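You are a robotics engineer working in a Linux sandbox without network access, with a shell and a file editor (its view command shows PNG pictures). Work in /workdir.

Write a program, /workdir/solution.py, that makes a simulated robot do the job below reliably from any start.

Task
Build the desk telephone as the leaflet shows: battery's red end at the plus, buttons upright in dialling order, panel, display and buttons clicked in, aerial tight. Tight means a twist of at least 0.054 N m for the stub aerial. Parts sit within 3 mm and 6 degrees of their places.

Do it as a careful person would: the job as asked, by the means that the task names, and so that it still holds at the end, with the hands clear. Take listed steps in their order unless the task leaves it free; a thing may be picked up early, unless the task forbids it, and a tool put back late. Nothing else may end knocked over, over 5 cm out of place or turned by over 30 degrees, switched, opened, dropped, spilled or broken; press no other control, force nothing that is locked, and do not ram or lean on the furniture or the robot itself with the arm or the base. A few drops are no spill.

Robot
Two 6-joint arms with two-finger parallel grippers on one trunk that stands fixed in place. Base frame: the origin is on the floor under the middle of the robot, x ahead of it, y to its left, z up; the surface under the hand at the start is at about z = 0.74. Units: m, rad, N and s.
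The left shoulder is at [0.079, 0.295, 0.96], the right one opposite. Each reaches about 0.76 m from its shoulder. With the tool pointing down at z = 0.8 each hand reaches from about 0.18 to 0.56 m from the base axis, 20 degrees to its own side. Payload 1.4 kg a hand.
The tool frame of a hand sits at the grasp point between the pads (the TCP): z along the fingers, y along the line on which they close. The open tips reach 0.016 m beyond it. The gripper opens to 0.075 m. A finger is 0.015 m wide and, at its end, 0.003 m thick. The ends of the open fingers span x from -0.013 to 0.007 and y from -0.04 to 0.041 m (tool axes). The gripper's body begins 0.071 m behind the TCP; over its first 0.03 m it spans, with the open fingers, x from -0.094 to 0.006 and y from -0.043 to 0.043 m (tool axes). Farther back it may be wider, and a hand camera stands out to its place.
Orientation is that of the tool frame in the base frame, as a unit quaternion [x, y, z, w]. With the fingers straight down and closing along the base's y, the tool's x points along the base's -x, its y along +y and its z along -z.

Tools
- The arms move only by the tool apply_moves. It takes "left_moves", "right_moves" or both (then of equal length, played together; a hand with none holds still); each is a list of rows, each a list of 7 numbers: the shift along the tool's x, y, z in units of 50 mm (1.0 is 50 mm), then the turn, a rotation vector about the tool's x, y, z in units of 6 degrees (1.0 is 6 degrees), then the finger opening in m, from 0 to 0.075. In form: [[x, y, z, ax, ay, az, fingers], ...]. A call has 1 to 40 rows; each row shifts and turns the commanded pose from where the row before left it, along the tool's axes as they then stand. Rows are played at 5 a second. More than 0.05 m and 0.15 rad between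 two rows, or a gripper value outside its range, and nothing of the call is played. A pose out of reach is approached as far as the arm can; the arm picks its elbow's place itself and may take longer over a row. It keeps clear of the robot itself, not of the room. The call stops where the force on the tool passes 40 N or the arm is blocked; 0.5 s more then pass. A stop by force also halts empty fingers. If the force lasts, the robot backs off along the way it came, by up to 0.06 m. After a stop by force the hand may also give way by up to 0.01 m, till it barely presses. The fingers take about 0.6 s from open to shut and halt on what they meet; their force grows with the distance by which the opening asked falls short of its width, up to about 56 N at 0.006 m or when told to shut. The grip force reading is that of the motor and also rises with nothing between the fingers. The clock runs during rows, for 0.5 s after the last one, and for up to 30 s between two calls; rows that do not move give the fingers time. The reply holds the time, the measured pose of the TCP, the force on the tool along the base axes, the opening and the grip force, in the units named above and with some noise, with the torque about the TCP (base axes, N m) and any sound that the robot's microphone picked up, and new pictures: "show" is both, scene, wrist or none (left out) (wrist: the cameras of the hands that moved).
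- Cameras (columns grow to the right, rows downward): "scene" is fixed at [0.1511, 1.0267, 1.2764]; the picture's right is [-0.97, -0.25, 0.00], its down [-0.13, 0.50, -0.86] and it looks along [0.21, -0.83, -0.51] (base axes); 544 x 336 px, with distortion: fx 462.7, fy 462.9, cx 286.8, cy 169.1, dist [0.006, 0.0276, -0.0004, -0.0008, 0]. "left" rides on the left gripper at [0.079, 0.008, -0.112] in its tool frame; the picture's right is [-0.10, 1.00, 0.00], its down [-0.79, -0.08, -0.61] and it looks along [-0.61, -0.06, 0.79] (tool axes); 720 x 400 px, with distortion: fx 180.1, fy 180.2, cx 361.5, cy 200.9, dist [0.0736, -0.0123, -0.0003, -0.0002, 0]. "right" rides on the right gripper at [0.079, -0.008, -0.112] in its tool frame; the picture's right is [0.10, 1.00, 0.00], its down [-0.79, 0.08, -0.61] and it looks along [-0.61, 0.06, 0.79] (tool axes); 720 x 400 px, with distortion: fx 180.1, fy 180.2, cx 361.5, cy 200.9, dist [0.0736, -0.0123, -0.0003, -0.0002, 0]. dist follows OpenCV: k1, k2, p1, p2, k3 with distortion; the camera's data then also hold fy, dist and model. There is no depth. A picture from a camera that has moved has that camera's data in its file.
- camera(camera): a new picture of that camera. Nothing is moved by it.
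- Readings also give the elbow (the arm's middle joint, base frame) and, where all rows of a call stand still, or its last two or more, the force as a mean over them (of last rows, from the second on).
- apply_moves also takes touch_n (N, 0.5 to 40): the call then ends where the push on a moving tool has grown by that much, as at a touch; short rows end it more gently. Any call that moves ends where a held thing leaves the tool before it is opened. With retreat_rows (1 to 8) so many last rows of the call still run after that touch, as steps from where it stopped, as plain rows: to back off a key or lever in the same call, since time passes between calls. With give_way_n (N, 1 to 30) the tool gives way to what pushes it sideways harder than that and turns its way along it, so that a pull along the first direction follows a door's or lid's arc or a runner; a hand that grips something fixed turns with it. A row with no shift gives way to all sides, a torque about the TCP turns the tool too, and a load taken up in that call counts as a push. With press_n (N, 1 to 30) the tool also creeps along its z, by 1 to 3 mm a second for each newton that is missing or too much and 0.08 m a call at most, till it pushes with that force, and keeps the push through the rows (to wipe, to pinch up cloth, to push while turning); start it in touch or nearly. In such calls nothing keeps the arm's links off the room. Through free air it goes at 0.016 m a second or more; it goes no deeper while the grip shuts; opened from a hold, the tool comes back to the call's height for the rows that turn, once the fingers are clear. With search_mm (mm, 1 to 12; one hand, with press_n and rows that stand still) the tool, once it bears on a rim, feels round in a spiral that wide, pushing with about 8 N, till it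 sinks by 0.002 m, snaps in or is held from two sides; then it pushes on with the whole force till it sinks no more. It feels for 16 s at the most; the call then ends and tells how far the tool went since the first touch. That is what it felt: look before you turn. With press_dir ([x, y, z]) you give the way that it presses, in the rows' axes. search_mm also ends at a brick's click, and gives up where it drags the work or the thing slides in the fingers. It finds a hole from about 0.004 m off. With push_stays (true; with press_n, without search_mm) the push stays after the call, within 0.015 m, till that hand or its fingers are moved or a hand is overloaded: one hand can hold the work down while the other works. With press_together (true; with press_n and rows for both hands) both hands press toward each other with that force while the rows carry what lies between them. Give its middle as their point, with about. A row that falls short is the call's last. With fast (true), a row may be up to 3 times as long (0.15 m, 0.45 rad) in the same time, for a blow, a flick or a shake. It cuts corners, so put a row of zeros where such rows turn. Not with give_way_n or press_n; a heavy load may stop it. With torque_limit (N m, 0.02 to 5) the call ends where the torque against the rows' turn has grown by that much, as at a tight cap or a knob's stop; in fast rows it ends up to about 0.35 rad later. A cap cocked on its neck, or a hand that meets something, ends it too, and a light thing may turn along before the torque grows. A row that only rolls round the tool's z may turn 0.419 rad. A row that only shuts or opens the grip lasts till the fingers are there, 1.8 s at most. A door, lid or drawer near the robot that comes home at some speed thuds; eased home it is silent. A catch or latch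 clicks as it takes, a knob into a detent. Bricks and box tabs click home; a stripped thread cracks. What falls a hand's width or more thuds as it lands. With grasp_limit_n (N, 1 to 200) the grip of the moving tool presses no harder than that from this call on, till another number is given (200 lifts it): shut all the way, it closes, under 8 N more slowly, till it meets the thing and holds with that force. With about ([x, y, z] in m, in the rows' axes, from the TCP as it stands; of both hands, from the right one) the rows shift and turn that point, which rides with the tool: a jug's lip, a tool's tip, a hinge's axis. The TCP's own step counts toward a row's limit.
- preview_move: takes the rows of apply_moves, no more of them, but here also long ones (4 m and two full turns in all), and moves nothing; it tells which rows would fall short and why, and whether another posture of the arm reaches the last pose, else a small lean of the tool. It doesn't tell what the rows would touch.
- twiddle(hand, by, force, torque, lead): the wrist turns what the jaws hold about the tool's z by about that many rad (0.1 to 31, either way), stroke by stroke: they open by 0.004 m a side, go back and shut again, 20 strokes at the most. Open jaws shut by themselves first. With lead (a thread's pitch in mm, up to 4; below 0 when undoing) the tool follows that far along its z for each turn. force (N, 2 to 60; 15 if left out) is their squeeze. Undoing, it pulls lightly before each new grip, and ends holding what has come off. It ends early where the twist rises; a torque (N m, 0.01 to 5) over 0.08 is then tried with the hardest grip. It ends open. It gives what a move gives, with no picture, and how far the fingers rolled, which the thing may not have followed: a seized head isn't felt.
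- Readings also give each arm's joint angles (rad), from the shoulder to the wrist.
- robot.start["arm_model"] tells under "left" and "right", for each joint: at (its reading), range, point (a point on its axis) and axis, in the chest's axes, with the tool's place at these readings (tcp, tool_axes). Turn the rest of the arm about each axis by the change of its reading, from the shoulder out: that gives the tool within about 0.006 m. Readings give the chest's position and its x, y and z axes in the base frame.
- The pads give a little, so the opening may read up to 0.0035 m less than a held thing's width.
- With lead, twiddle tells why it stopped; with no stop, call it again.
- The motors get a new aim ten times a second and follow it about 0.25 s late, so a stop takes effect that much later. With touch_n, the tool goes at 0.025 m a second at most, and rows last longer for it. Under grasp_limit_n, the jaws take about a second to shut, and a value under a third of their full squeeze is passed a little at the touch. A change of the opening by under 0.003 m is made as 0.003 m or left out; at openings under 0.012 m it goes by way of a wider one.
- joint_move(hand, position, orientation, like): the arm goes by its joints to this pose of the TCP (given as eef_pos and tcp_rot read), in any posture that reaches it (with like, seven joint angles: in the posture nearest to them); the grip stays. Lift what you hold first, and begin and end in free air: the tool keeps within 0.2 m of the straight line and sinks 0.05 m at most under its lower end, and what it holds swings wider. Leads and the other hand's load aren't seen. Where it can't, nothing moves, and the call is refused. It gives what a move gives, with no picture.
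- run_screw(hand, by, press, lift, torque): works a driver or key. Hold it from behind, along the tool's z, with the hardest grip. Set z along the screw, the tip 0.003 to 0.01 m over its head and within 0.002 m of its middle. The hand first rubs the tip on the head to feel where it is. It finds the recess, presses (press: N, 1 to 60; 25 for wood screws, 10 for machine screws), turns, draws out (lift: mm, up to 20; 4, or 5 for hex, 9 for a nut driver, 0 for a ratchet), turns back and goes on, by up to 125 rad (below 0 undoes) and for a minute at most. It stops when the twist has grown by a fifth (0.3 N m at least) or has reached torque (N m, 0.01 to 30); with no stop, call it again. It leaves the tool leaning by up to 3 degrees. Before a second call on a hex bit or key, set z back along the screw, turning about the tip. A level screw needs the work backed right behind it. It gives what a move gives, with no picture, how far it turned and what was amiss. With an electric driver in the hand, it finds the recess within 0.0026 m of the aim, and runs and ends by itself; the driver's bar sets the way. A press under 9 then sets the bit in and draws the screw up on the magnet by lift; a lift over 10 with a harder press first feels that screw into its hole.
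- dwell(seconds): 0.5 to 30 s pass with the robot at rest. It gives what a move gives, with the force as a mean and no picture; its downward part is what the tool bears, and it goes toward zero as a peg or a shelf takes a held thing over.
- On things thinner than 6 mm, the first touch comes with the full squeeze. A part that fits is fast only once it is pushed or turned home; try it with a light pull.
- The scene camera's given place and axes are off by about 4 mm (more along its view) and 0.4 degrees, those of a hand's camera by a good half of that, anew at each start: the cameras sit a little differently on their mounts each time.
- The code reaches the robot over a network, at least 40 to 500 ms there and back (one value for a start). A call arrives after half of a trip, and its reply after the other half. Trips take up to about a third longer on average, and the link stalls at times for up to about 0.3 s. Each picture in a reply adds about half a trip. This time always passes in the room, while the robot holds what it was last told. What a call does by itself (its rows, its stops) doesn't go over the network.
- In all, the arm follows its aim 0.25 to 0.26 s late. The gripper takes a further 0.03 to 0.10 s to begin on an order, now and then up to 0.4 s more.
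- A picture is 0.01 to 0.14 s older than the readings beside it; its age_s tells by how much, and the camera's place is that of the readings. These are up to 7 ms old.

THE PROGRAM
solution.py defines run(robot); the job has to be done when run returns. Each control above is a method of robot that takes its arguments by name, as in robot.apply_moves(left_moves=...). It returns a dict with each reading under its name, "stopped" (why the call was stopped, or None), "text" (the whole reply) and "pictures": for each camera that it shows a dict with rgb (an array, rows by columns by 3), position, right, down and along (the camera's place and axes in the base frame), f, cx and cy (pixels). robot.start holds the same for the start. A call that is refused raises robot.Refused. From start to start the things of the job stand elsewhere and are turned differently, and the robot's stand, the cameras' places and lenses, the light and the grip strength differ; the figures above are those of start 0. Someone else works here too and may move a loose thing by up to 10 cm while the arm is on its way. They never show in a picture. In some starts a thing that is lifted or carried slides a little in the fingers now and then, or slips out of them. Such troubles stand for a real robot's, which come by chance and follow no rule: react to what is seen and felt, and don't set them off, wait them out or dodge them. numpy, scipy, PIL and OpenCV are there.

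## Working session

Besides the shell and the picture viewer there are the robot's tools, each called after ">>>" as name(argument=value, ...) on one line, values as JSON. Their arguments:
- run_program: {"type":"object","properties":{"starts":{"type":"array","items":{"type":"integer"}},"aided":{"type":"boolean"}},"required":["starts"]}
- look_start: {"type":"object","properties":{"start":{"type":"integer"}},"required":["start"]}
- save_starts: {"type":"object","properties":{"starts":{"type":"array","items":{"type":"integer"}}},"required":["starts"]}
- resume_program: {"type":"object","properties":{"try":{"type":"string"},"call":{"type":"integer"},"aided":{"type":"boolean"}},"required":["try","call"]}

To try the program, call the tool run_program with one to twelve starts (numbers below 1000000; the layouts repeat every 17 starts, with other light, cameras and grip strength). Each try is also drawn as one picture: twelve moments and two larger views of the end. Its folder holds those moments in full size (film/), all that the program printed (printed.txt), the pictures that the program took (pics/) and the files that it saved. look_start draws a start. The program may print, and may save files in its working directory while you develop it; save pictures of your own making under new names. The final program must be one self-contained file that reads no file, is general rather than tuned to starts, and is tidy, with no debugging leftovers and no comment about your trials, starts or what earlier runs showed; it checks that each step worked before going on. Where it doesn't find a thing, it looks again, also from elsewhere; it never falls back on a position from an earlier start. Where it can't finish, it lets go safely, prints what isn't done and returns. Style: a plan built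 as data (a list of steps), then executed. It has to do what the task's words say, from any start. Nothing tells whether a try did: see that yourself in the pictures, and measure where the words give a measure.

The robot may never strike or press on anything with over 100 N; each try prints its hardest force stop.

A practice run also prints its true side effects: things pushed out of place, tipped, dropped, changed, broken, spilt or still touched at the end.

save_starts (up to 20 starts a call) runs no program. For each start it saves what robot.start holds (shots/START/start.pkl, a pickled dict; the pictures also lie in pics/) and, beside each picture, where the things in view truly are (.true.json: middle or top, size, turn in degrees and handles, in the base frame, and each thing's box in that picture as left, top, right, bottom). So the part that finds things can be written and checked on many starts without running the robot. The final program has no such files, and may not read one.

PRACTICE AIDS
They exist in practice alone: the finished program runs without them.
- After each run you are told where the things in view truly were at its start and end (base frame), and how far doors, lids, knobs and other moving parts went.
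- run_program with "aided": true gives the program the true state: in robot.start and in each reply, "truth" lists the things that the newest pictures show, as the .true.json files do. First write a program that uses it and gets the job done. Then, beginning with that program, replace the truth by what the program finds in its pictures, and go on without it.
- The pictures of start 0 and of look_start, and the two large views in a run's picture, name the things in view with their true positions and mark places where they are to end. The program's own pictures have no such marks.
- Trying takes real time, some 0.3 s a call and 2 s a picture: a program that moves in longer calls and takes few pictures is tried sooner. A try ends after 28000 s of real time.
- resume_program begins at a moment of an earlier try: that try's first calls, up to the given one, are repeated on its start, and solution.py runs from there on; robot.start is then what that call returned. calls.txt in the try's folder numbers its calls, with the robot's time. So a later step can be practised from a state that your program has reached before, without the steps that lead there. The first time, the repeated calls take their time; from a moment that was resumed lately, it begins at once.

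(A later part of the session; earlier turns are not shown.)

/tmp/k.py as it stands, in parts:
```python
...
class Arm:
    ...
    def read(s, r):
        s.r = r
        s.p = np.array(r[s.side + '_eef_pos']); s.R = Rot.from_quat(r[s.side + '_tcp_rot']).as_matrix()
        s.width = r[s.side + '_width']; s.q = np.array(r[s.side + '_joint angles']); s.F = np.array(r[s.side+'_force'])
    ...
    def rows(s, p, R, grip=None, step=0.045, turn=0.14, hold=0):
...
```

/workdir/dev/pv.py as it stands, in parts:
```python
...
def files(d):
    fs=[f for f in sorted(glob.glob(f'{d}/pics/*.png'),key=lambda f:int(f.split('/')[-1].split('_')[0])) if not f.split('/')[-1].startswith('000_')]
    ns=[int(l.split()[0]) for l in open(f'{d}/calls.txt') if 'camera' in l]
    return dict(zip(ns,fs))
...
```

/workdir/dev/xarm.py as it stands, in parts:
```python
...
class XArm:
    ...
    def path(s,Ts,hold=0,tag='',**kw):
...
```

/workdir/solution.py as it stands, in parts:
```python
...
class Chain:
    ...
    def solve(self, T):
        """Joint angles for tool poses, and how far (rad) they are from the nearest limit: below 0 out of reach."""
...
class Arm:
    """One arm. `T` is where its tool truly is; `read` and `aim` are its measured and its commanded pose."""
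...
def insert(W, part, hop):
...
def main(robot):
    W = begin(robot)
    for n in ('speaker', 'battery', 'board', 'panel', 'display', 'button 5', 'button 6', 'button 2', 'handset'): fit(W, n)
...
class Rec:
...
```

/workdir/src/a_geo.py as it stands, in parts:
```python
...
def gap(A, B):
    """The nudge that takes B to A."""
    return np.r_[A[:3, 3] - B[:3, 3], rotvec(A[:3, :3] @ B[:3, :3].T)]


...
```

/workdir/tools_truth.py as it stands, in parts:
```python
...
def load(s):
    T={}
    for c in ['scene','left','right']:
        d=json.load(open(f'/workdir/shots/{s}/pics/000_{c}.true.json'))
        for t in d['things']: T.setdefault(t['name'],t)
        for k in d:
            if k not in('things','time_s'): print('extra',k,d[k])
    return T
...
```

View /tmp/a.png

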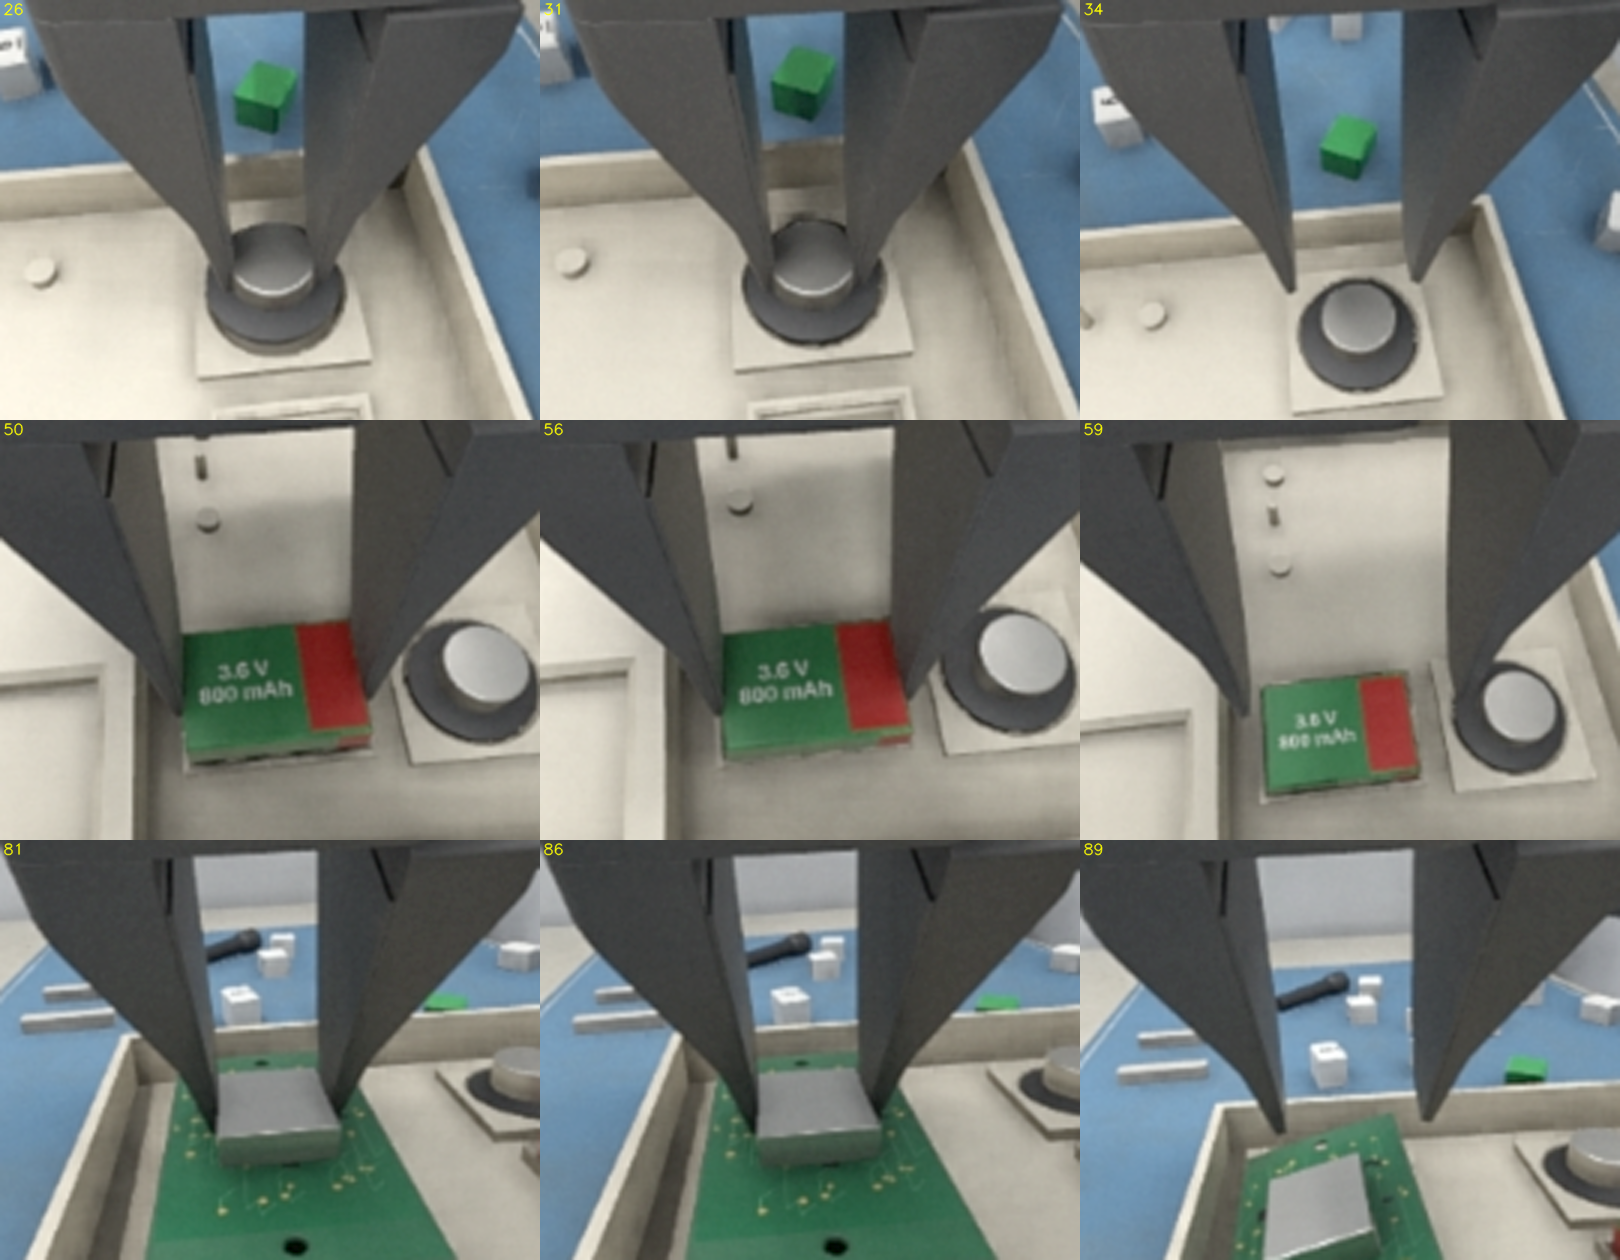

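```bash
cd /workdir && cat > dev/replay.py <<'EOF'
"Replays a recorded run through its own solution.py; snapshots of the world at each call"
import sys,glob,pickle,copy,cv2,numpy as np,types,io,contextlib,os
sys.path.insert(0,'/workdir/dev'); from pv import files
class End(BaseException): pass
class Fake:
    class Refused(Exception): pass
    def __init__(s,d,stop=None):
        s.start,s.log=pickle.load(open(d+'/rec.pkl','rb')); s.F=files(d); s.k=0; s.stop=stop; s.hook=None
    def __getattr__(s,name):
        def call(**kw):
            if s.hook: s.hook(s.k,name,kw)
            if s.k>=len(s.log) or s.k==s.stop: raise End()
            n,kw0,r=s.log[s.k]; s.k+=1
            if n!=name: print('diverged at',s.k,n,name); raise End()
            r=copy.deepcopy(r)
            for p in r.get('pictures',{}).values(): p['rgb']=cv2.imread(s.F[s.k])[...,::-1].copy()
            return r
        return call
def rundir(run): return sorted(glob.glob(f'/workdir/runs/{run}*'))[0]
def module(d):
    m=types.ModuleType('sol'); sys.modules['sol']=m; exec(compile(open(d+'/solution.py').read(),d+'/solution.py','exec'),m.__dict__); return m
EOF
cat > /tmp/j.py <<'EOF'
import sys; sys.path.insert(0,'/workdir/dev')
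from replay import *
d=rundir('011'); m=module(d); F=Fake(d); R=m.Rec(F); rows=[]
oc=m.Arm.command
def cmd(self,aims,rest=0,**o):
    a0,r0=self.chain.solve(np.array([self.aim,self.read]))[0]; r=oc(self,aims,rest,**o)
    a1,r1=self.chain.solve(np.array([self.aim,self.read]))[0]; rows.append((R.n,self.side,a1-a0,r1-r0,a1-r1)); return r
m.Arm.command=cmd
with contextlib.redirect_stdout(io.StringIO()):
    try: m.main(R)
    except BaseException as e: pass
np.set_printoptions(precision=1,suppress=True,linewidth=200,formatter={'float':lambda x:'%6.1f'%x})
for n,s,da,dr,lag in rows:
    if 11<=n<=112: print('%3d'%n,s[0],'aim',np.clip(da*1e3,-999,999),'moved',np.clip(dr*1e3,-999,999),'lag',lag*1e3)
EOF
python /tmp/j.py; python - <<'EOF'
import json
t=json.load(open('/workdir/shots/0/pics/000_scene.true.json'))
for x in (t if isinstance(t,list) else t.get('things',t)):
    if any(k in str(x) for k in ('board','speaker','cell','panel')): print(x)
EOF
```

```text
 11 l aim [-920.8  512.5 -595.4   73.1   14.6 -394.6] moved [-923.2  509.2 -591.2   80.2   16.2 -382.2] lag [   0.4    4.6   -5.6   -5.4    5.2   -7.2]
 13 l aim [  -7.8   44.8   10.5  -56.2  -20.2   35.2] moved [  -5.5   42.3    3.3  -42.6  -11.5   18.3] lag [  -2.1    8.1    0.6  -18.2   -4.9    9.1]
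 14 l aim [  -1.4   12.8  -14.2    0.0    0.0    0.1] moved [  -2.4   19.1  -18.6   -7.8   -0.1    1.7] lag [  -1.2    1.7    5.0  -10.4   -4.8    7.5]
 15 l aim [   1.2  -16.4   15.6    0.0    0.0    0.1] moved [  -0.6   -5.1   13.6   -2.9   -1.1   -0.6] lag [   0.7   -9.6    7.0   -7.5   -3.6    8.2]
 16 l aim [   0.7   15.6   -8.7    0.0    0.0    0.1] moved [   1.2    0.9    7.4   -6.7    1.2    1.2] lag [   0.2    5.1   -9.1   -0.8   -4.7    7.2]
 17 l aim [  -0.2    4.1   -5.2    0.0    0.0    0.1] moved [  -0.6    3.9  -12.6    4.3   -0.6   -0.5] lag [   0.5    5.3   -1.7   -5.1   -4.1    7.8]
 18 l aim [   0.2    2.3    7.1    0.0    0.0    0.1] moved [  -0.4    1.9    7.5   -6.6   -0.5   -0.5] lag [   1.2    5.7   -2.2    1.5   -3.5    8.3]
 19 l aim [   0.0    0.0    0.0    0.0    0.0    0.0] moved [   0.6   -0.8    2.2   -3.0   -1.1    0.6] lag [   0.6    6.6   -4.4    4.6   -2.4    7.7]
 21 l aim [   1.1  -47.5  -29.8   73.5    1.5    1.6] moved [  -0.4  -29.8  -42.5   63.3   -1.9   -0.2] lag [   2.2  -13.6   12.8   11.0   -0.9    7.6]
 22 l aim [ 999.0 -377.0  711.5 -339.3    5.9 -291.2] moved [ 999.0 -386.8  723.5 -325.6   -3.4 -279.3] lag [   2.4   -3.8    0.8   -2.7    8.4   -4.4]
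 24 l aim [   2.0   29.4    9.1  -36.1   21.8   -7.7] moved [  -1.5   21.6   14.2  -34.1   15.7  -12.3] lag [   3.5    2.4   -1.0   -6.3   14.3   -4.1]
 25 l aim [  -0.2    9.5   -9.8    0.0    0.0    0.1] moved [  -0.4    7.7   -5.2   -6.6    3.9    0.9] lag [   3.7    4.2   -5.5    0.3   10.4   -4.8]
 27 l aim [  -1.9   -9.4    9.5    0.0    0.0    0.1] moved [  -1.9   -1.1    4.3    1.1    1.3   -1.8] lag [   1.4   -6.8    3.0   -1.2    8.3   -6.5]
 28 l aim [   1.9   -2.2   -0.6    0.0    0.0    0.1] moved [  -0.2   -1.6   -0.2   -0.1   -2.1   -3.0] lag [   3.5   -7.4    2.7   -1.0   10.5   -3.4]
 29 l aim [   1.6   21.4  -10.5    0.0    0.0    0.1] moved [   6.0   12.2   -1.8   -4.6    4.4    3.1] lag [  -0.9    1.7   -6.0    3.5    6.1   -6.3]
 30 l aim [  -2.6   12.3   -5.8    0.0    0.0    0.1] moved [  -1.9   10.8   -8.0    1.1    2.1    0.8] lag [  -1.6    3.2   -3.7    2.4    4.1   -7.1]
 32 l aim [   0.0    0.0    0.0    0.0    0.0    0.0] moved [  -7.1    0.1   -0.6   -0.2   -0.8   -2.6] lag [   2.2    2.0   -0.6    0.4    4.2   -6.1]
 33 l aim [  -1.5  -83.5  -38.4  121.0    0.3   -0.9] moved [  -0.6  -70.9  -37.0  101.9   -0.2   -0.5] lag [   1.3  -10.6   -2.0   19.5    4.7   -6.5]
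 35 l aim [-999.0 -385.9  709.9 -182.4   72.6  320.3] moved [-999.0 -390.8  711.1 -167.8   69.8  304.9] lag [  -0.4   -4.9   -1.1   -2.5    7.1    7.9]
 37 l aim [  -4.9   79.7   41.0 -129.8    8.5  -19.2] moved [ -11.0   70.5   37.9 -106.5    2.8  -10.3] lag [   4.2    2.3    3.8  -26.9   13.3   -4.1]
 38 l aim [   6.1    7.8    2.6  -25.9    5.7   13.9] moved [   9.1   10.6    1.1  -39.2    9.7    2.7] lag [   1.2   -0.5    5.3  -13.6    9.3    7.2]
 39 l aim [   1.8  -19.4   14.6   -0.0    0.0    0.2] moved [   0.9   -8.0   11.3   -3.9    1.7    2.9] lag [   2.1  -12.0    8.5   -9.7    7.6    4.4]
 40 l aim [   2.0   41.6  -17.4   -0.0    0.0    0.2] moved [   3.6   26.0   -5.9   -6.6   -1.1   -2.2] lag [   0.4    3.6   -2.9   -3.0    8.8    6.8]
 41 l aim [   0.0    0.0    0.0    0.0    0.0    0.0] moved [   2.1    2.9   -6.4    4.7    2.4    2.3] lag [  -1.7    0.7    3.5   -7.8    6.4    4.6]
 43 l aim [   1.2 -109.9  -30.0  143.5   -1.5    6.6] moved [  -1.7 -106.5  -24.4  107.8    0.2   -0.9] lag [  -0.6   -2.4   -4.2   30.8    3.9    9.6]
 44 l aim [ 645.9  509.4 -800.0  310.6 -176.6  895.3] moved [ 646.5  509.5 -810.5  345.3 -165.9  893.0] lag [  -1.2   -2.6    6.3   -3.9   -6.8   11.9]
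 46 l aim [   3.9   22.3   24.8  -42.9   -7.5   11.9] moved [   3.2   15.3   30.9  -41.2   -5.7    8.2] lag [  -0.0    3.2    1.3   -6.6   -8.6   13.8]
 47 l aim [   1.3    9.4  -14.5    0.0    0.0    0.1] moved [   0.7   16.3  -19.3   -5.5    0.8    7.1] lag [   0.6   -3.8    6.1   -1.0   -9.3    6.8]
 48 l aim [  -0.5  -11.7   14.4    0.0    0.0    0.1] moved [  -0.3   -7.1   17.0   -3.5   -0.5   -0.7] lag [   0.5   -8.3    3.5    2.4   -8.8    7.6]
 49 l aim [  -0.2   -6.2   -0.2    0.0    0.0    0.1] moved [  -1.2   -4.2   -0.9    2.5   -1.0    0.9] lag [   1.5  -10.3    4.2   -0.1   -7.7    6.8]
 51 l aim [  -5.6   41.1  -56.7   64.1  -16.6  -27.3] moved [  -4.2   30.2  -54.6   46.0  -13.4   -9.3] lag [  -0.4   -0.2    4.3   16.8  -12.1  -10.8]
 52 l aim [  -0.1    7.5    2.1   10.5   -3.2   -4.0] moved [  -1.8    2.1    5.5   14.6   -4.5   -3.4] lag [   1.3    5.3    0.9   12.8  -10.8  -11.5]
 53 l aim [   0.8    5.0  -10.5    0.0    0.0    0.1] moved [   1.1    7.4  -10.5    5.1   -0.6   -3.1] lag [   1.0    2.9    0.9    7.7  -10.2   -8.3]
 54 l aim [  -0.2   17.5  -12.2    0.0    0.0    0.1] moved [   1.2   11.8   -4.0    1.3    0.5   -1.3] lag [  -0.4    8.6   -7.3    6.4  -10.7   -6.8]
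 55 l aim [  -1.0   16.1  -11.5    0.0    0.0    0.1] moved [   0.0   12.1   -4.7   -1.9   -2.3   -0.5] lag [  -1.4   12.6  -14.2    8.4   -8.4   -6.2]
 57 l aim [   0.0    0.0    0.0    0.0    0.0    0.0] moved [   3.4    7.0  -10.9   -0.3   -0.0   -0.7] lag [  -3.9    2.3    0.8    5.6   -8.9   -6.9]
 58 l aim [   0.1  -79.1  -33.6  104.9    2.1    1.7] moved [  -4.0  -70.4  -30.4   88.5   -3.2    0.5] lag [   0.2   -6.4   -2.4   22.0   -3.7   -5.7]
 60 l aim [ 193.6  414.6 -803.9 -189.2 -325.5 -999.0] moved [ 193.8  396.4 -791.2 -186.7 -320.8 -999.0] lag [   0.1   11.1  -14.3    7.0   -7.3  -13.1]
 62 l aim [  -1.1   47.7   27.1  -76.4  -16.2  -16.8] moved [  -2.9   40.8   36.7  -62.3  -10.8  -18.0] lag [   0.0   14.5  -14.6  -12.4  -13.9  -14.4]
 63 l aim [   4.4   12.8  -22.7   -0.0    0.1    0.1] moved [   4.2   13.4  -20.3  -13.9   -5.6   -4.6] lag [   0.2   13.9  -17.0    1.4   -8.3   -9.7]
 64 l aim [  -3.0  -15.7   19.3   -0.0    0.1    0.1] moved [  -3.3   -4.4   15.9   -6.5   -0.5   -1.4] lag [   0.4    2.5  -13.6    7.8   -7.7   -8.2]
 65 l aim [   1.3    7.4   -2.4   -0.0    0.1    0.1] moved [   1.2   -0.2    3.1   -2.6   -2.0   -1.4] lag [   0.6   10.1  -19.0   10.4   -5.7   -6.6]
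 66 l aim [  -1.2    5.5   -2.5   -0.0    0.1    0.1] moved [   0.3    7.8  -20.6    4.7    0.3   -2.4] lag [  -0.9    7.8   -1.0    5.6   -5.9   -4.2]
 67 l aim [  -0.5   -7.4   18.8  -16.0   13.6   22.3] moved [  -2.4   -1.7   14.4   -7.7   -2.0    8.7] lag [   1.0    2.1    3.5   -2.7    9.7    9.4]
 68 l aim [   0.6   -7.2    6.0   -0.0    0.1    0.1] moved [   0.5   -4.9    7.0   -4.5    0.7    2.5] lag [   1.1   -0.2    2.6    1.8    9.1    7.0]
 69 l aim [   0.2    3.7    3.9   -0.0    0.1    0.1] moved [   0.5    0.1    1.1   -4.2    0.1    2.7] lag [   0.7    3.4    5.5    5.9    9.1    4.4]
 70 l aim [  -1.0   -6.0    7.3   -0.0    0.1    0.1] moved [   0.1   -0.0    0.7    1.5    0.2   -0.5] lag [  -0.3   -2.5   12.1    4.4    9.0    5.0]
 71 l aim [  -0.6   -0.4    4.9   -0.0    0.1    0.1] moved [  -0.1   -7.1   15.8  -13.1    1.6    0.6] lag [  -0.8    4.2    1.2   17.4    7.5    4.5]
 72 l aim [   0.2   -1.1    5.0   -0.0    0.1    0.1] moved [   0.8    0.5   -0.6    1.9   -1.5    0.7] lag [  -1.4    2.6    6.8   15.5    9.0    3.9]
 73 l aim [   0.0    0.0    0.0    0.0    0.0    0.0] moved [  -0.5   -7.2   14.2   -5.0   -3.3    2.7] lag [  -0.9    9.7   -7.3   20.5   12.3    1.2]
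 75 l aim [  -0.1  -39.0  -40.3   70.2   -0.4   -0.4] moved [  -2.6  -30.6  -26.9   61.0    6.6   -2.7] lag [  -0.6   -1.5  -13.5   25.5    5.0   -0.8]
 76 l aim [-261.5 -548.1  998.9 -292.5  -87.2 -359.7] moved [-263.1 -557.1  987.3 -260.4  -72.8 -347.9] lag [   1.1    7.5   -2.0   -6.6   -9.4  -12.6]
 78 l aim [   7.0   41.6    8.3  -45.0  -13.0  -15.5] moved [   3.6   45.4    1.5  -30.8   -7.7  -22.4] lag [   1.3    3.8    6.5  -22.1  -13.6   -9.6]
 79 l aim [   4.8    8.2  -13.8   -0.0    0.1    0.1] moved [   4.1    6.1   -3.6  -15.5   -3.8   -2.4] lag [   1.9    5.9   -3.7   -6.6   -9.7   -7.1]
 80 l aim [  -2.0  -11.4   11.5   -0.0    0.1    0.1] moved [  -0.4   -2.9    8.9   -3.1    0.9   -2.6] lag [   0.3   -2.5   -1.0   -3.6  -10.5   -4.3]
 82 l aim [ -10.7   -9.1   12.8  -13.5   -3.1   20.4] moved [ -13.2   -8.5   11.4   -7.3   -2.4    2.2] lag [   0.2   -3.6    1.7  -10.5  -10.5   10.4]
 83 l aim [   3.5    7.3   -7.1   -0.0    0.1    0.1] moved [   3.6    1.7   -0.5   -6.0   -0.1    6.4] lag [   0.1    2.0   -4.9   -4.5  -10.3    4.1]
 84 l aim [  -1.4   13.2   -5.0   -0.0    0.1    0.1] moved [  -1.0    9.3   -6.2   -4.6   -1.0   -0.4] lag [  -0.3    5.9   -3.7    0.0   -9.3    4.7]
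 85 l aim [  -0.3   20.1   -3.8   -0.0    0.1    0.1] moved [  -1.1    6.2    0.3   -2.1   -4.5    1.2] lag [   0.5   19.8   -7.8    2.1   -4.7    3.6]
 87 l aim [   0.0    0.0    0.0    0.0    0.0    0.0] moved [  -5.0    9.4   -9.9    5.6  -12.6   -3.8] lag [   2.4   10.8    3.5   -3.9    9.3    1.9]
 88 l aim [   0.4  -83.0  -44.1  125.8    0.9    3.1] moved [   3.9  -69.5  -32.6  106.6    3.3    0.8] lag [  -1.1   -2.7   -8.0   15.3    6.9    4.3]
 90 l aim [-378.9  -66.7  116.9  115.0  523.4 -368.4] moved [-386.1  -60.3  111.9  117.7  518.5 -364.5] lag [   3.4   -7.2   -2.0    9.1   12.5   -4.0]
 92 l aim [   3.5   61.2   22.3  -77.8   13.8   -6.7] moved [   0.5   55.2   17.9  -58.4    8.0   -4.3] lag [   3.1    0.4    0.8   -9.4   14.8   -9.8]
 93 l aim [  -1.3    9.1  -10.6    0.0    0.0    0.1] moved [   0.3    8.8   -8.0   -2.3    4.2    0.2] lag [   1.5    0.6   -1.7   -7.2   10.6   -9.9]
 94 l aim [   1.2   19.3   -6.9    0.0    0.0    0.1] moved [   2.4   16.5    0.1  -11.0    2.9   -1.9] lag [   0.3    3.4   -8.7    3.8    7.8   -7.8]
 95 l aim [   0.0    0.0    0.0    0.0    0.0    0.0] moved [  -1.1    7.3  -11.4    6.9   -0.0   -1.2] lag [   1.5   -3.9    2.6   -3.1    7.8   -6.6]
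 97 l aim [   1.0  -60.8  -27.9   91.8   -1.2   10.8] moved [  -2.7  -50.0  -28.7   63.7    0.1   -1.5] lag [   2.1  -11.8   -0.6   28.1    6.6    0.7]
 98 l aim [ 556.8  234.5 -462.6  221.5  -26.5  487.3] moved [ 558.1  226.8 -475.9  246.2  -19.6  485.1] lag [   0.8   -4.1   12.7    3.3   -0.3    2.8]
100 l aim [  -5.0   19.2   31.6  -37.7   -2.3    5.7] moved [  -5.6   13.3   36.5  -22.7   -0.2   -3.1] lag [  -1.1    1.4    8.1  -11.7   -1.7    9.3]
101 l aim [   2.7   13.3  -19.0    0.0    0.0    0.1] moved [   2.5   10.8  -11.2  -12.3    0.8    2.8] lag [  -1.0    3.9    0.3    0.6   -2.5    6.6]
102 l aim [  -0.9  -16.2   11.6    0.0    0.0    0.1] moved [  -1.1   -4.3    7.8    0.9   -0.9   -1.2] lag [  -0.8   -8.0    4.1   -0.3   -1.5    8.0]
104 l aim [  -2.8   -3.0   -7.6    0.0    0.0    0.1] moved [  -4.5   -2.8   -4.9   -1.7   -1.0   -3.4] lag [  -1.0   -8.9    2.8    1.4   -0.7    7.6]
105 l aim [   2.4   -3.8    5.4    0.0    0.0    0.1] moved [  -0.5   -8.5    9.1   -0.7    0.0    2.3] lag [   1.9   -4.2   -0.9    2.1   -0.7    5.4]
106 l aim [   1.4   11.3   -4.3    0.0    0.0    0.1] moved [   3.5    1.5   -1.5   -4.6    1.1    3.6] lag [  -0.3    5.6   -3.7    6.7   -1.7    2.0]
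107 l aim [  -2.2   -3.1    7.3    0.0    0.0    0.1] moved [  -2.6    4.2   -3.9    1.7    0.5    0.2] lag [   0.1   -1.6    7.4    5.0   -2.1    1.9]
108 l aim [   0.9   -5.3    5.3    0.0    0.0    0.1] moved [  -0.4   -0.5    4.9    1.9   -0.4   -0.5] lag [   1.4   -6.5    7.8    3.1   -1.7    2.5]
109 l aim [   0.9   -0.5   -6.7    0.0    0.0    0.1] moved [   1.9    1.2   -4.0    2.7    0.0   -0.9] lag [   0.3   -8.2    5.0    0.4   -1.7    3.6]
110 l aim [  -0.7   19.4  -11.2    0.0    0.0    0.1] moved [   0.3    5.2    1.1   -6.3    0.0    0.3] lag [  -0.8    6.0   -7.2    6.7   -1.6    3.3]
111 l aim [  -0.7   15.5   -7.5    0.0    0.0    0.1] moved [  -2.0   12.4   -7.6    5.4    0.6   -2.2] lag [   0.6    9.1   -7.0    1.3   -2.2    5.7]
{'name': 'phone cell pack', 'centre': [0.211, 0.363, 0.752], 'size': [0.046, 0.032, 0.012], 'yaw': -109.0, 'tilt': 0, 'foot_top_z': [0.746, 0.758], 'box': [332, 218, 360, 242]}
{'name': 'round loudspeaker', 'centre': [0.425, 0.558, 0.753], 'size': [0.036, 0.036, 0.014], 'yaw': -55.0, 'tilt': 0, 'foot_top_z': [0.746, 0.761], 'box': [179, 277, 202, 297]}
{'name': 'main circuit board', 'centre': [0.498, -0.075, 0.759], 'size': [0.1, 0.056, 0.011], 'yaw': -90.0, 'tilt': 0, 'foot_top_z': [0.754, 0.765], 'box': [248, 107, 278, 124]}
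{'name': 'keypad panel', 'centre': [0.365, 0.33, 0.758], 'size': [0.132, 0.18, 0.024], 'yaw': -90.0, 'tilt': 0, 'foot_top_z': [0.746, 0.77], 'box': [212, 180, 321, 237]}
```

```bash
cd /workdir && cat > /tmp/j.py <<'EOF'
import sys; sys.path.insert(0,'/workdir/dev')
from replay import *
d=rundir('011'); m=module(d); F=Fake(d); R=m.Rec(F); rows=[]
oc=m.Arm.command
def cmd(self,aims,rest=0,**o):
    J=lambda: np.array(self.reply[self.side+'_joint angles'])[m.JOINTS]
    a0=self.chain.solve(self.aim)[0]; r0=J(); r=oc(self,aims,rest,**o)
    a1,s1=self.chain.solve(np.array([self.aim,self.read]))[0]; r1=J(); rows.append((R.n,self.side,a1-a0,r1-r0,a1-r1,s1-r1,m.gap(self.aim,self.read)[:3])); return r
m.Arm.command=cmd
with contextlib.redirect_stdout(io.StringIO()):
    try: m.main(R)
    except BaseException as e: pass
np.set_printoptions(precision=1,suppress=True,linewidth=200,formatter={'float':lambda x:'%4.0f'%x})
for n,s,da,dr,lag,df,c in rows:
    if 11<=n<=112: print('%3d'%n,s[0],'aim',np.clip(da*1e3,-999,999),'moved',np.clip(dr*1e3,-999,999),'lag',lag*1e3,'ik-read',df*1e3,'%5.1f %5.1f %5.1f'%tuple(c*1e3))
print(F.log[70][2]['text']); print({k:v for k,v in F.log[70][2].items() if k!='text'}); print(F.log[73][2])
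EOF
python /tmp/j.py
```

```text
 11 l aim [-921  512 -595   73   15 -395] moved [-921  510 -593   81   20 -381] lag [   0    5   -6   -5    3   -7] ik-read [  -0    1   -0    0   -2    0]   1.6   2.2  -0.7
 13 l aim [  -8   45   10  -56  -20   35] moved [  -5   42    5  -44  -11   18] lag [  -3    8   -0  -17   -6   10] ik-read [  -1   -0   -1    1   -1    1]   2.2   1.2  -4.2
 14 l aim [  -1   13  -14    0    0    0] moved [  -4   19  -18   -9   -2    3] lag [  -0    2    4   -8   -4    7] ik-read [   1   -0   -1    2    1   -0]   0.6  -0.2  -2.2
 15 l aim [   1  -16   16    0    0    0] moved [   2   -4    9    2    0    0] lag [  -1  -11   10  -10   -4    8] ik-read [  -1   -1    3   -3   -0   -1]   1.6  -0.4   2.4
 16 l aim [   1   16   -9    0    0    0] moved [   0    0    9   -7    0    0] lag [  -0    5   -8   -3   -4    8] ik-read [  -0   -0    2   -2    1    1]   2.4   0.3  -0.4
 17 l aim [  -0    4   -5    0    0    0] moved [   0    2   -7   -2    0    0] lag [  -0    7   -6   -1   -4    8] ik-read [  -1    2   -4    4    0    0]   1.2  -0.6  -2.1
 18 l aim [   0    2    7    0    0    0] moved [   0    4    3   -1    2    0] lag [  -0    5   -2   -0   -6    8] ik-read [  -1   -0    0   -2   -2   -0]   0.0  -1.7  -2.1
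 19 l aim [   0    0    0    0    0    0] moved [   0    0   -1   -2   -2    2] lag [  -0    5   -1    2   -4    6] ik-read [  -1   -1    4   -3   -1   -2]  -0.4  -1.4  -1.9
 21 l aim [   1  -48  -30   73    1    2] moved [   0  -28  -44   64    0    0] lag [   1  -14   14   11   -2    7] ik-read [  -1   -1    1    0   -1   -0]  -3.0  -3.8   3.4
 22 l aim [ 999 -377  712 -339    6 -291] moved [ 999 -388  724 -324   -5 -277] lag [   3   -3    1   -4    9   -7] ik-read [   1    1    0   -1    0   -2]   1.3  -0.4   1.3
 24 l aim [   2   29    9  -36   22   -8] moved [   2   23   11  -33   16   -9] lag [   3    3   -1   -7   14   -5] ik-read [  -0    1    0   -1    0   -1]   2.1  -0.4  -0.2
 25 l aim [  -0    9  -10    0    0    0] moved [   0    9   -5   -7    5    0] lag [   3    4   -6   -0    9   -5] ik-read [  -1   -0   -0   -0   -1   -0]   1.5  -0.8  -0.0
 27 l aim [  -2   -9   10    0    0    0] moved [   0    0    3    0    0    0] lag [   1   -6    1   -0    9   -5] ik-read [  -0    1   -2    1    1    1]   1.1   0.3   2.0
 28 l aim [   2   -2   -1    0    0    0] moved [   0    0   -2    0    0    0] lag [   3   -8    2   -0    9   -5] ik-read [  -1   -0   -0    1   -1   -2]   0.9  -0.1   2.3
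 29 l aim [   2   21  -10    0    0    0] moved [   5   12   -3    0    2    0] lag [  -0    1   -5   -0    8   -5] ik-read [   1   -0    1   -4    1    1]   2.1   0.1   0.8
 30 l aim [  -3   12   -6    0    0    0] moved [   0   10   -7    0    3    0] lag [  -3    4   -4   -0    5   -5] ik-read [  -1    1   -0   -3    0    2]   1.4   0.6  -0.2
 32 l aim [   0    0    0    0    0    0] moved [  -5    2   -4    0    0    0] lag [   2    2    0   -0    5   -5] ik-read [  -0   -0    1   -1    0    1]   0.1   0.0  -0.4
 33 l aim [  -1  -84  -38  121    0   -1] moved [  -2  -72  -36  103    0   -2] lag [   3  -10   -2   18    5   -4] ik-read [   1    1   -0   -2    0    3]  -1.1   1.9   4.5
 35 l aim [-999 -386  710 -182   73  320] moved [-999 -390  707 -161   68  309] lag [  -1   -6    1   -4    9    8] ik-read [  -0   -1    2   -1    2   -0]   1.5   1.3   0.9
 37 l aim [  -5   80   41 -130    9  -19] moved [  -9   71   38 -105    6   -7] lag [   4    3    4  -28   12   -5] ik-read [  -1    1   -0   -1   -1   -1]   4.0   2.5  -1.8
 38 l aim [   6    8    3  -26    6   14] moved [   7   11    2  -42    8    0] lag [   3   -0    4  -12   10    9] ik-read [   1    0   -1    1    0    2]   0.6   1.2  -0.8
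 39 l aim [   2  -19   15   -0    0    0] moved [   2   -9   12   -3    2    4] lag [   2  -11    7   -9    8    5] ik-read [   0    1   -2    0    0    1]   0.6   0.9   0.8
 40 l aim [   2   42  -17   -0    0    0] moved [   5   26   -7   -5    0    0] lag [  -1    5   -4   -4    8    6] ik-read [  -1    1   -1   -1   -1   -1]   0.9   1.3  -0.2
 41 l aim [   0    0    0    0    0   -0] moved [   2    4   -5    1    2    1] lag [  -3    1    1   -5    6    5] ik-read [  -1    0   -2    2   -1    0]  -0.3   1.1  -0.6
 43 l aim [   1 -110  -30  143   -2    7] moved [   0 -107  -25  109    0    2] lag [  -1   -2   -4   29    4    9] ik-read [  -1    1    1   -2    0   -0]  -5.2  -0.6   2.7
 44 l aim [ 646  509 -800  311 -177  895] moved [ 646  511 -810  343 -166  894] lag [  -2   -3    6   -3   -6   10] ik-read [  -0   -1    0    1    0   -1]  -1.2  -0.7  -0.1
 46 l aim [   4   22   25  -43   -7   12] moved [   1   16   30  -40   -5    8] lag [   1    3    1   -6   -9   14] ik-read [   1   -0   -0    0   -0    1]  -0.2  -2.1  -1.3
 47 l aim [   1    9  -14    0    0    0] moved [   2   16  -19   -7    0    7] lag [   1   -4    6    1   -9    8] ik-read [   0   -0   -0    2    1    1]  -2.0  -1.2   0.6
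 48 l aim [  -0  -12   14    0    0    0] moved [   0   -5   14    0    0    0] lag [   0  -11    6    1   -9    8] ik-read [  -0   -2    3   -2    0    0]  -1.1  -1.6   2.5
 49 l aim [  -0   -6   -0    0    0    0] moved [  -2   -6    2    2    0    0] lag [   2  -11    4   -1   -9    8] ik-read [   0   -0   -0   -1   -1    1]  -0.6  -2.0   2.8
 51 l aim [  -6   41  -57   64  -17  -27] moved [  -3   30  -56   45  -14   -8] lag [  -1    0    3   18  -11  -12] ik-read [  -0    1   -1    1    1   -1]  -5.6   1.2   1.1
 52 l aim [  -0    8    2   11   -3   -4] moved [   0    2    5   16   -4   -4] lag [  -1    6    0   13  -10  -12] ik-read [  -2    1   -1   -0    0   -0]  -4.6   0.4  -0.3
 53 l aim [   1    5  -10    0    0    0] moved [  -2    9  -12    5    0   -3] lag [   2    2    2    8  -10   -8] ik-read [   1   -1    1   -0   -0   -0]  -3.1  -0.3  -0.0
 54 l aim [  -0   18  -12    0    0    0] moved [   2   12   -4    2   -1    0] lag [  -0    7   -6    6   -9   -8] ik-read [   0   -1    1   -1    1   -1]  -0.9  -1.1  -0.8
 55 l aim [  -1   16  -12    0    0    0] moved [   2   12   -7    0    0    0] lag [  -3   12  -11    6   -9   -8] ik-read [  -2   -1    3   -3   -1   -2]   0.7  -1.1  -1.2
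 57 l aim [   0    0   -0    0    0    0] moved [   0    9  -12    0   -2    0] lag [  -3    3    1    6   -7   -8] ik-read [   1    0    0   -0    2   -1]  -1.7   0.9  -0.1
 58 l aim [   0  -79  -34  105    2    2] moved [  -4  -70  -30   87   -2   -2] lag [   1   -7   -3   23   -3   -4] ik-read [   1   -0   -0    1    0    1]  -3.1   1.0   4.2
 60 l aim [ 194  415 -804 -189 -325 -999] moved [ 196  398 -794 -171 -321 -999] lag [  -1   10  -13    5   -8  -13] ik-read [  -2   -1    2   -2   -1    0]   0.1  -1.3  -1.8
 62 l aim [  -1   48   27  -76  -16  -17] moved [  -2   45   25  -55  -11  -16] lag [  -1   13  -10  -16  -13  -13] ik-read [  -1   -2    4   -4    1    1]   2.6  -4.4  -2.1
 63 l aim [   4   13  -23   -0    0    0] moved [   3   12  -18  -16   -5   -5] lag [   1   13  -15   -0   -8   -8] ik-read [   1   -0    2   -2    0    1]   1.0  -2.3  -2.1
 64 l aim [  -3  -16   19   -0    0    0] moved [  -3   -3   16   -5   -1   -2] lag [   1    1  -12    5   -7   -6] ik-read [   0   -2    2   -3    1    2]   0.6  -2.1   2.7
 65 l aim [   1    7   -2   -0    0    0] moved [   2    0    0   -2    0    0] lag [   0    8  -14    7   -7   -6] ik-read [  -0   -2    5   -4   -1    0]   0.4  -1.7  -0.1
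 66 l aim [  -1    5   -3   -0    0    0] moved [   0    5  -14    0   -2    0] lag [  -1    9   -3    7   -5   -6] ik-read [  -0    1   -2    1    1   -2]  -2.0   1.1  -4.2
 67 l aim [  -0   -7   19  -16   14   22] moved [  -2    2    7   -2    0    7] lag [   0   -1    9   -7    9    9] ik-read [  -0   -3    6   -5   -1   -0]  -0.3   1.2  -2.5
 68 l aim [   1   -7    6   -0    0    0] moved [   0   -7   12   -9    0    2] lag [   1   -1    3    2    9    7] ik-read [   0   -1    1   -0   -0    0]  -0.6   1.3  -1.2
 69 l aim [   0    4    4   -0    0    0] moved [   2    0    0   -3    0    2] lag [  -1    3    7    5    9    5] ik-read [  -1   -1    2   -1   -0    1]  -2.3   2.9  -4.4
 70 l aim [  -1   -6    7   -0    0    0] moved [  -2   -2    2    0    0    0] lag [   0   -1   12    5    9    5] ik-read [   1    1    0    0   -0    0]  -2.3   3.7  -3.1
 71 l aim [  -1   -0    5   -0    0    0] moved [   0   -5   16  -11    0    0] lag [  -0    3    1   16    9    6] ik-read [   1   -1    0   -2    2    1]  -3.1   4.3  -4.2
 72 l aim [   0   -1    5   -0    0    0] moved [   2    0    1   -1    0    2] lag [  -2    2    5   17    9    4] ik-read [  -1   -0   -1    1    0   -0]  -3.4   5.3  -4.9
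 73 l aim [   0    0    0    0    0    0] moved [   0   -5    9   -2   -2    3] lag [  -2    7   -4   19   11    1] ik-read [  -1   -2    4   -2   -1   -1]  -1.8   4.5  -4.9
 75 l aim [  -0  -39  -40   70   -0   -0] moved [  -2  -30  -33   66    5    0] lag [  -0   -2  -11   23    6    0] ik-read [   0   -0    3   -3    1    1]  -0.8   2.0   3.2
 76 l aim [-261 -548  999 -292  -87 -360] moved [-262 -557  990 -262  -73 -347] lag [   0    7   -2   -8   -8  -12] ik-read [  -1   -0   -0   -1    1    0]   0.7  -2.3  -1.7
 78 l aim [   7   42    8  -45  -13  -16] moved [   5   44    3  -33   -9  -18] lag [   2    5    3  -20  -12  -10] ik-read [   1    1   -3    2    1   -0]   1.1  -3.3  -1.5
 79 l aim [   5    8  -14   -0    0    0] moved [   5    7   -7  -12   -2   -3] lag [   2    6   -4   -8  -10   -7] ik-read [   0    0    0   -1   -1    0]   1.0  -2.9  -0.7
 80 l aim [  -2  -11   12   -0    0    0] moved [  -1   -2    9   -3   -1   -4] lag [   1   -3   -1   -5   -9   -3] ik-read [   1   -1   -0   -1    1    2]   0.9  -2.3   1.9
 82 l aim [ -11   -9   13  -13   -3   20] moved [  -9   -9    9   -6   -2    6] lag [  -1   -3    3  -12  -11   12] ik-read [  -1    0    1   -2   -0    1]   1.0  -2.5   1.9
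 83 l aim [   4    7   -7   -0    0    0] moved [   3    2    0   -5    0    7] lag [  -0    2   -4   -7  -10    5] ik-read [  -0   -0    1   -3   -0    1]   1.5  -2.5   1.1
 84 l aim [  -1   13   -5   -0    0    0] moved [  -1   11   -7   -3   -2    0] lag [  -0    4   -2   -4   -8    5] ik-read [  -0   -2    1   -4    1    0]  -0.5  -1.4  -1.0
 85 l aim [  -0   20   -4   -0    0    0] moved [  -2    5    0   -6   -5    1] lag [   1   19   -6    2   -3    4] ik-read [   1   -1    2   -0    1    1]  -1.5  -0.5  -5.8
 87 l aim [   0    0    0    0    0    0] moved [   0    7   -9    6  -10    2] lag [   1   12    3   -4    7    2] ik-read [  -1    1   -1   -0   -3    0]  -2.1   1.4  -5.4
 88 l aim [   0  -83  -44  126    1    3] moved [   2  -68  -33  108    0    0] lag [  -0   -3   -8   14    8    5] ik-read [   1   -0   -0   -2    1    1]   0.3   1.5   2.1
 90 l aim [-379  -67  117  115  523 -368] moved [-383  -63  111  118  520 -360] lag [   4   -6   -2   10   11   -3] ik-read [   0    1   -0    1   -2    1]  -0.1   0.8   3.3
 92 l aim [   4   61   22  -78   14   -7] moved [   6   54   20  -61   12    0] lag [   1    1   -0   -6   13  -10] ik-read [  -2    0   -1    3   -2    0]   2.4   1.3   0.5
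 93 l aim [  -1    9  -11    0    0    0] moved [  -2    9   -7   -1    3   -1] lag [   2    1   -4   -5   10   -9] ik-read [   0    0   -2    2   -1    1]   2.8   1.2   0.7
 94 l aim [   1   19   -7    0    0    0] moved [   3   17   -4   -7    2    0] lag [   0    3   -6    2    8   -9] ik-read [  -0   -0    2   -2    0   -1]   2.4   1.1   0.9
 95 l aim [   0    0    0    0    0    0] moved [  -1    5   -7    3    0    0] lag [   1   -2    1   -1    8   -9] ik-read [  -0    2   -2    2   -0   -2]   0.8   0.7   1.2
 97 l aim [   1  -61  -28   92   -1   11] moved [   1  -50  -28   65    0    1] lag [   1  -13    1   25    7    1] ik-read [  -1   -1    1   -3    0    0]  -4.6   0.4   4.2
 98 l aim [ 557  235 -463  221  -27  487] moved [ 557  225 -475  242  -21  484] lag [   1   -3   13    5    1    4] ik-read [   0    1    0    2    1    2]  -4.1   2.1  -1.2
100 l aim [  -5   19   32  -38   -2    6] moved [  -3   14   37  -22    0    0] lag [  -1    2    8  -11   -1   10] ik-read [   0    1   -1    1    1    1]  -0.5   0.3  -2.5
101 l aim [   3   13  -19    0    0    0] moved [   3   12  -14   -9    0    3] lag [  -1    3    3   -2   -1    7] ik-read [  -0   -1    2   -2    1    1]  -1.0   0.5  -1.7
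102 l aim [  -1  -16   12    0    0    0] moved [  -2   -5   11   -2    0    0] lag [  -0   -8    3    0   -1    7] ik-read [   1    0   -1    1    0   -1]  -0.4   0.1   2.3
104 l aim [  -3   -3   -8    0    0    0] moved [  -1    0   -9    0    2    0] lag [  -2  -11    5    0   -3    7] ik-read [  -1   -2    2   -1   -2   -0]  -0.2   0.3   3.0
105 l aim [   2   -4    5    0    0    0] moved [  -2  -11   12   -3   -2    0] lag [   2   -4   -2    3   -1    8] ik-read [   0    1   -1    1   -0    2]  -0.3  -1.0   1.9
106 l aim [   1   11   -4    0    0    0] moved [   3    2   -3   -2    0    6] lag [   1    6   -3    5   -1    2] ik-read [   1    0    0   -1    1   -0]  -1.2   0.5  -1.5
107 l aim [  -2   -3    7    0    0    0] moved [  -1    4   -4    2    0    0] lag [  -1   -1    8    3   -1    2] ik-read [  -1    0    1   -2    1   -0]  -3.3   1.5  -1.0
108 l aim [   1   -5    5    0    0    0] moved [   0    0    7    0    0    0] lag [   0   -7    6    3   -1    2] ik-read [  -1   -0   -1    0    1   -1]  -2.6   0.6   0.9
109 l aim [   1   -0   -7    0    0    0] moved [   1    0   -2    0    0    0] lag [   0   -7    2    3   -1    2] ik-read [  -0    1   -3    3    1   -1]  -0.9  -0.0   2.1
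110 l aim [  -1   19  -11    0    0    0] moved [   0    5   -1   -6    0    0] lag [  -1    7   -9    9   -1    2] ik-read [   0    1   -1    3    1   -1]  -0.2   0.1  -0.9
111 l aim [  -1   15   -7    0    0    0] moved [  -1   14   -7    7    2   -2] lag [  -0    9   -9    2   -3    4] ik-read [  -1   -0   -2    1   -1   -1]  -0.0  -0.9  -2.2
t: 80.7
left_eef_pos: [0.4956, -0.0814, 0.7813]
left_tcp_rot: [0.691, 0.659, -0.194, 0.225]
left_force: [6.1, -2.3, 4.5]
left_wrist_torque: [0.07, 0.15, 0.01]
left_width: 0.0419
left_grip_force: 0.1
left_joint angles: [0.646, 1.152, 0.0, 0.887, 0.689, 1.119, -0.876]
left_elbow: [0.2691, 0.1429, 1.067]
right_eef_pos: [0.249, -0.3035, 1.0]
right_tcp_rot: [0.011, 1.0, 0.013, 0.018]
right_force: [0.1, 0.3, -0.4]
right_wrist_torque: [-0.02, -0.01, -0.04]
right_width: 0.075
right_grip_force: 0.1
right_joint angles: [-0.038, -0.178, 0.0, 1.902, 1.382, 1.545, -0.016]
right_elbow: [0.0328, -0.299, 1.2199]
left joints allow a turn about the tool's z of: [1.047, -2.967]
chest position: [-0.0002, 0.0, 0.9601]
chest axes: [[1.0, 0.0, 0.0001], [0.0, 1.0, 0.0], [-0.0001, 0.0, 1.0]]
{'stopped': None, 't': 80.7, 'left_eef_pos': [0.4956, -0.0814, 0.7813], 'left_tcp_rot': [0.691, 0.659, -0.194, 0.225], 'left_force': [6.1, -2.3, 4.5], 'left_wrist_torque': [0.07, 0.15, 0.01], 'left_width': 0.0419, 'left_grip_force': 0.1, 'left_joint angles': [0.646, 1.152, 0.0, 0.887, 0.689, 1.119, -0.876], 'left_elbow': [0.2691, 0.1429, 1.067], 'right_eef_pos': [0.249, -0.3035, 1.0], 'right_tcp_rot': [0.011, 1.0, 0.013, 0.018], 'right_force': [0.1, 0.3, -0.4], 'right_wrist_torque': [-0.02, -0.01, -0.04], 'right_width': 0.075, 'right_grip_force': 0.1, 'right_joint angles': [-0.038, -0.178, 0.0, 1.902, 1.382, 1.545, -0.016], 'right_elbow': [0.0328, -0.299, 1.2199], "left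 joints allow a turn about the tool's z of": [1.047, -2.967], 'chest position': [-0.0002, 0.0, 0.9601], 'chest axes': [[1.0, 0.0, 0.0001], [0.0, 1.0, 0.0], [-0.0001, 0.0, 1.0]], 'pictures': {}}
{'stopped': None, 'text': 'taken', 'taken': '', 'pictures': {'left': {'position': array([   1,    0,    1]), 'right': array([   1,   -0,    0]), 'down': array([  -0,   -0,    1]), 'along': array([  -0,   -1,   -0]), 'f': 180.1, 'cx': 361.5, 'cy': 200.9, 'fy': 180.2, 'dist': array([   0,   -0,   -0,   -0,    0]), 'model': 'radial', 'age_s': 0.123}}}
```

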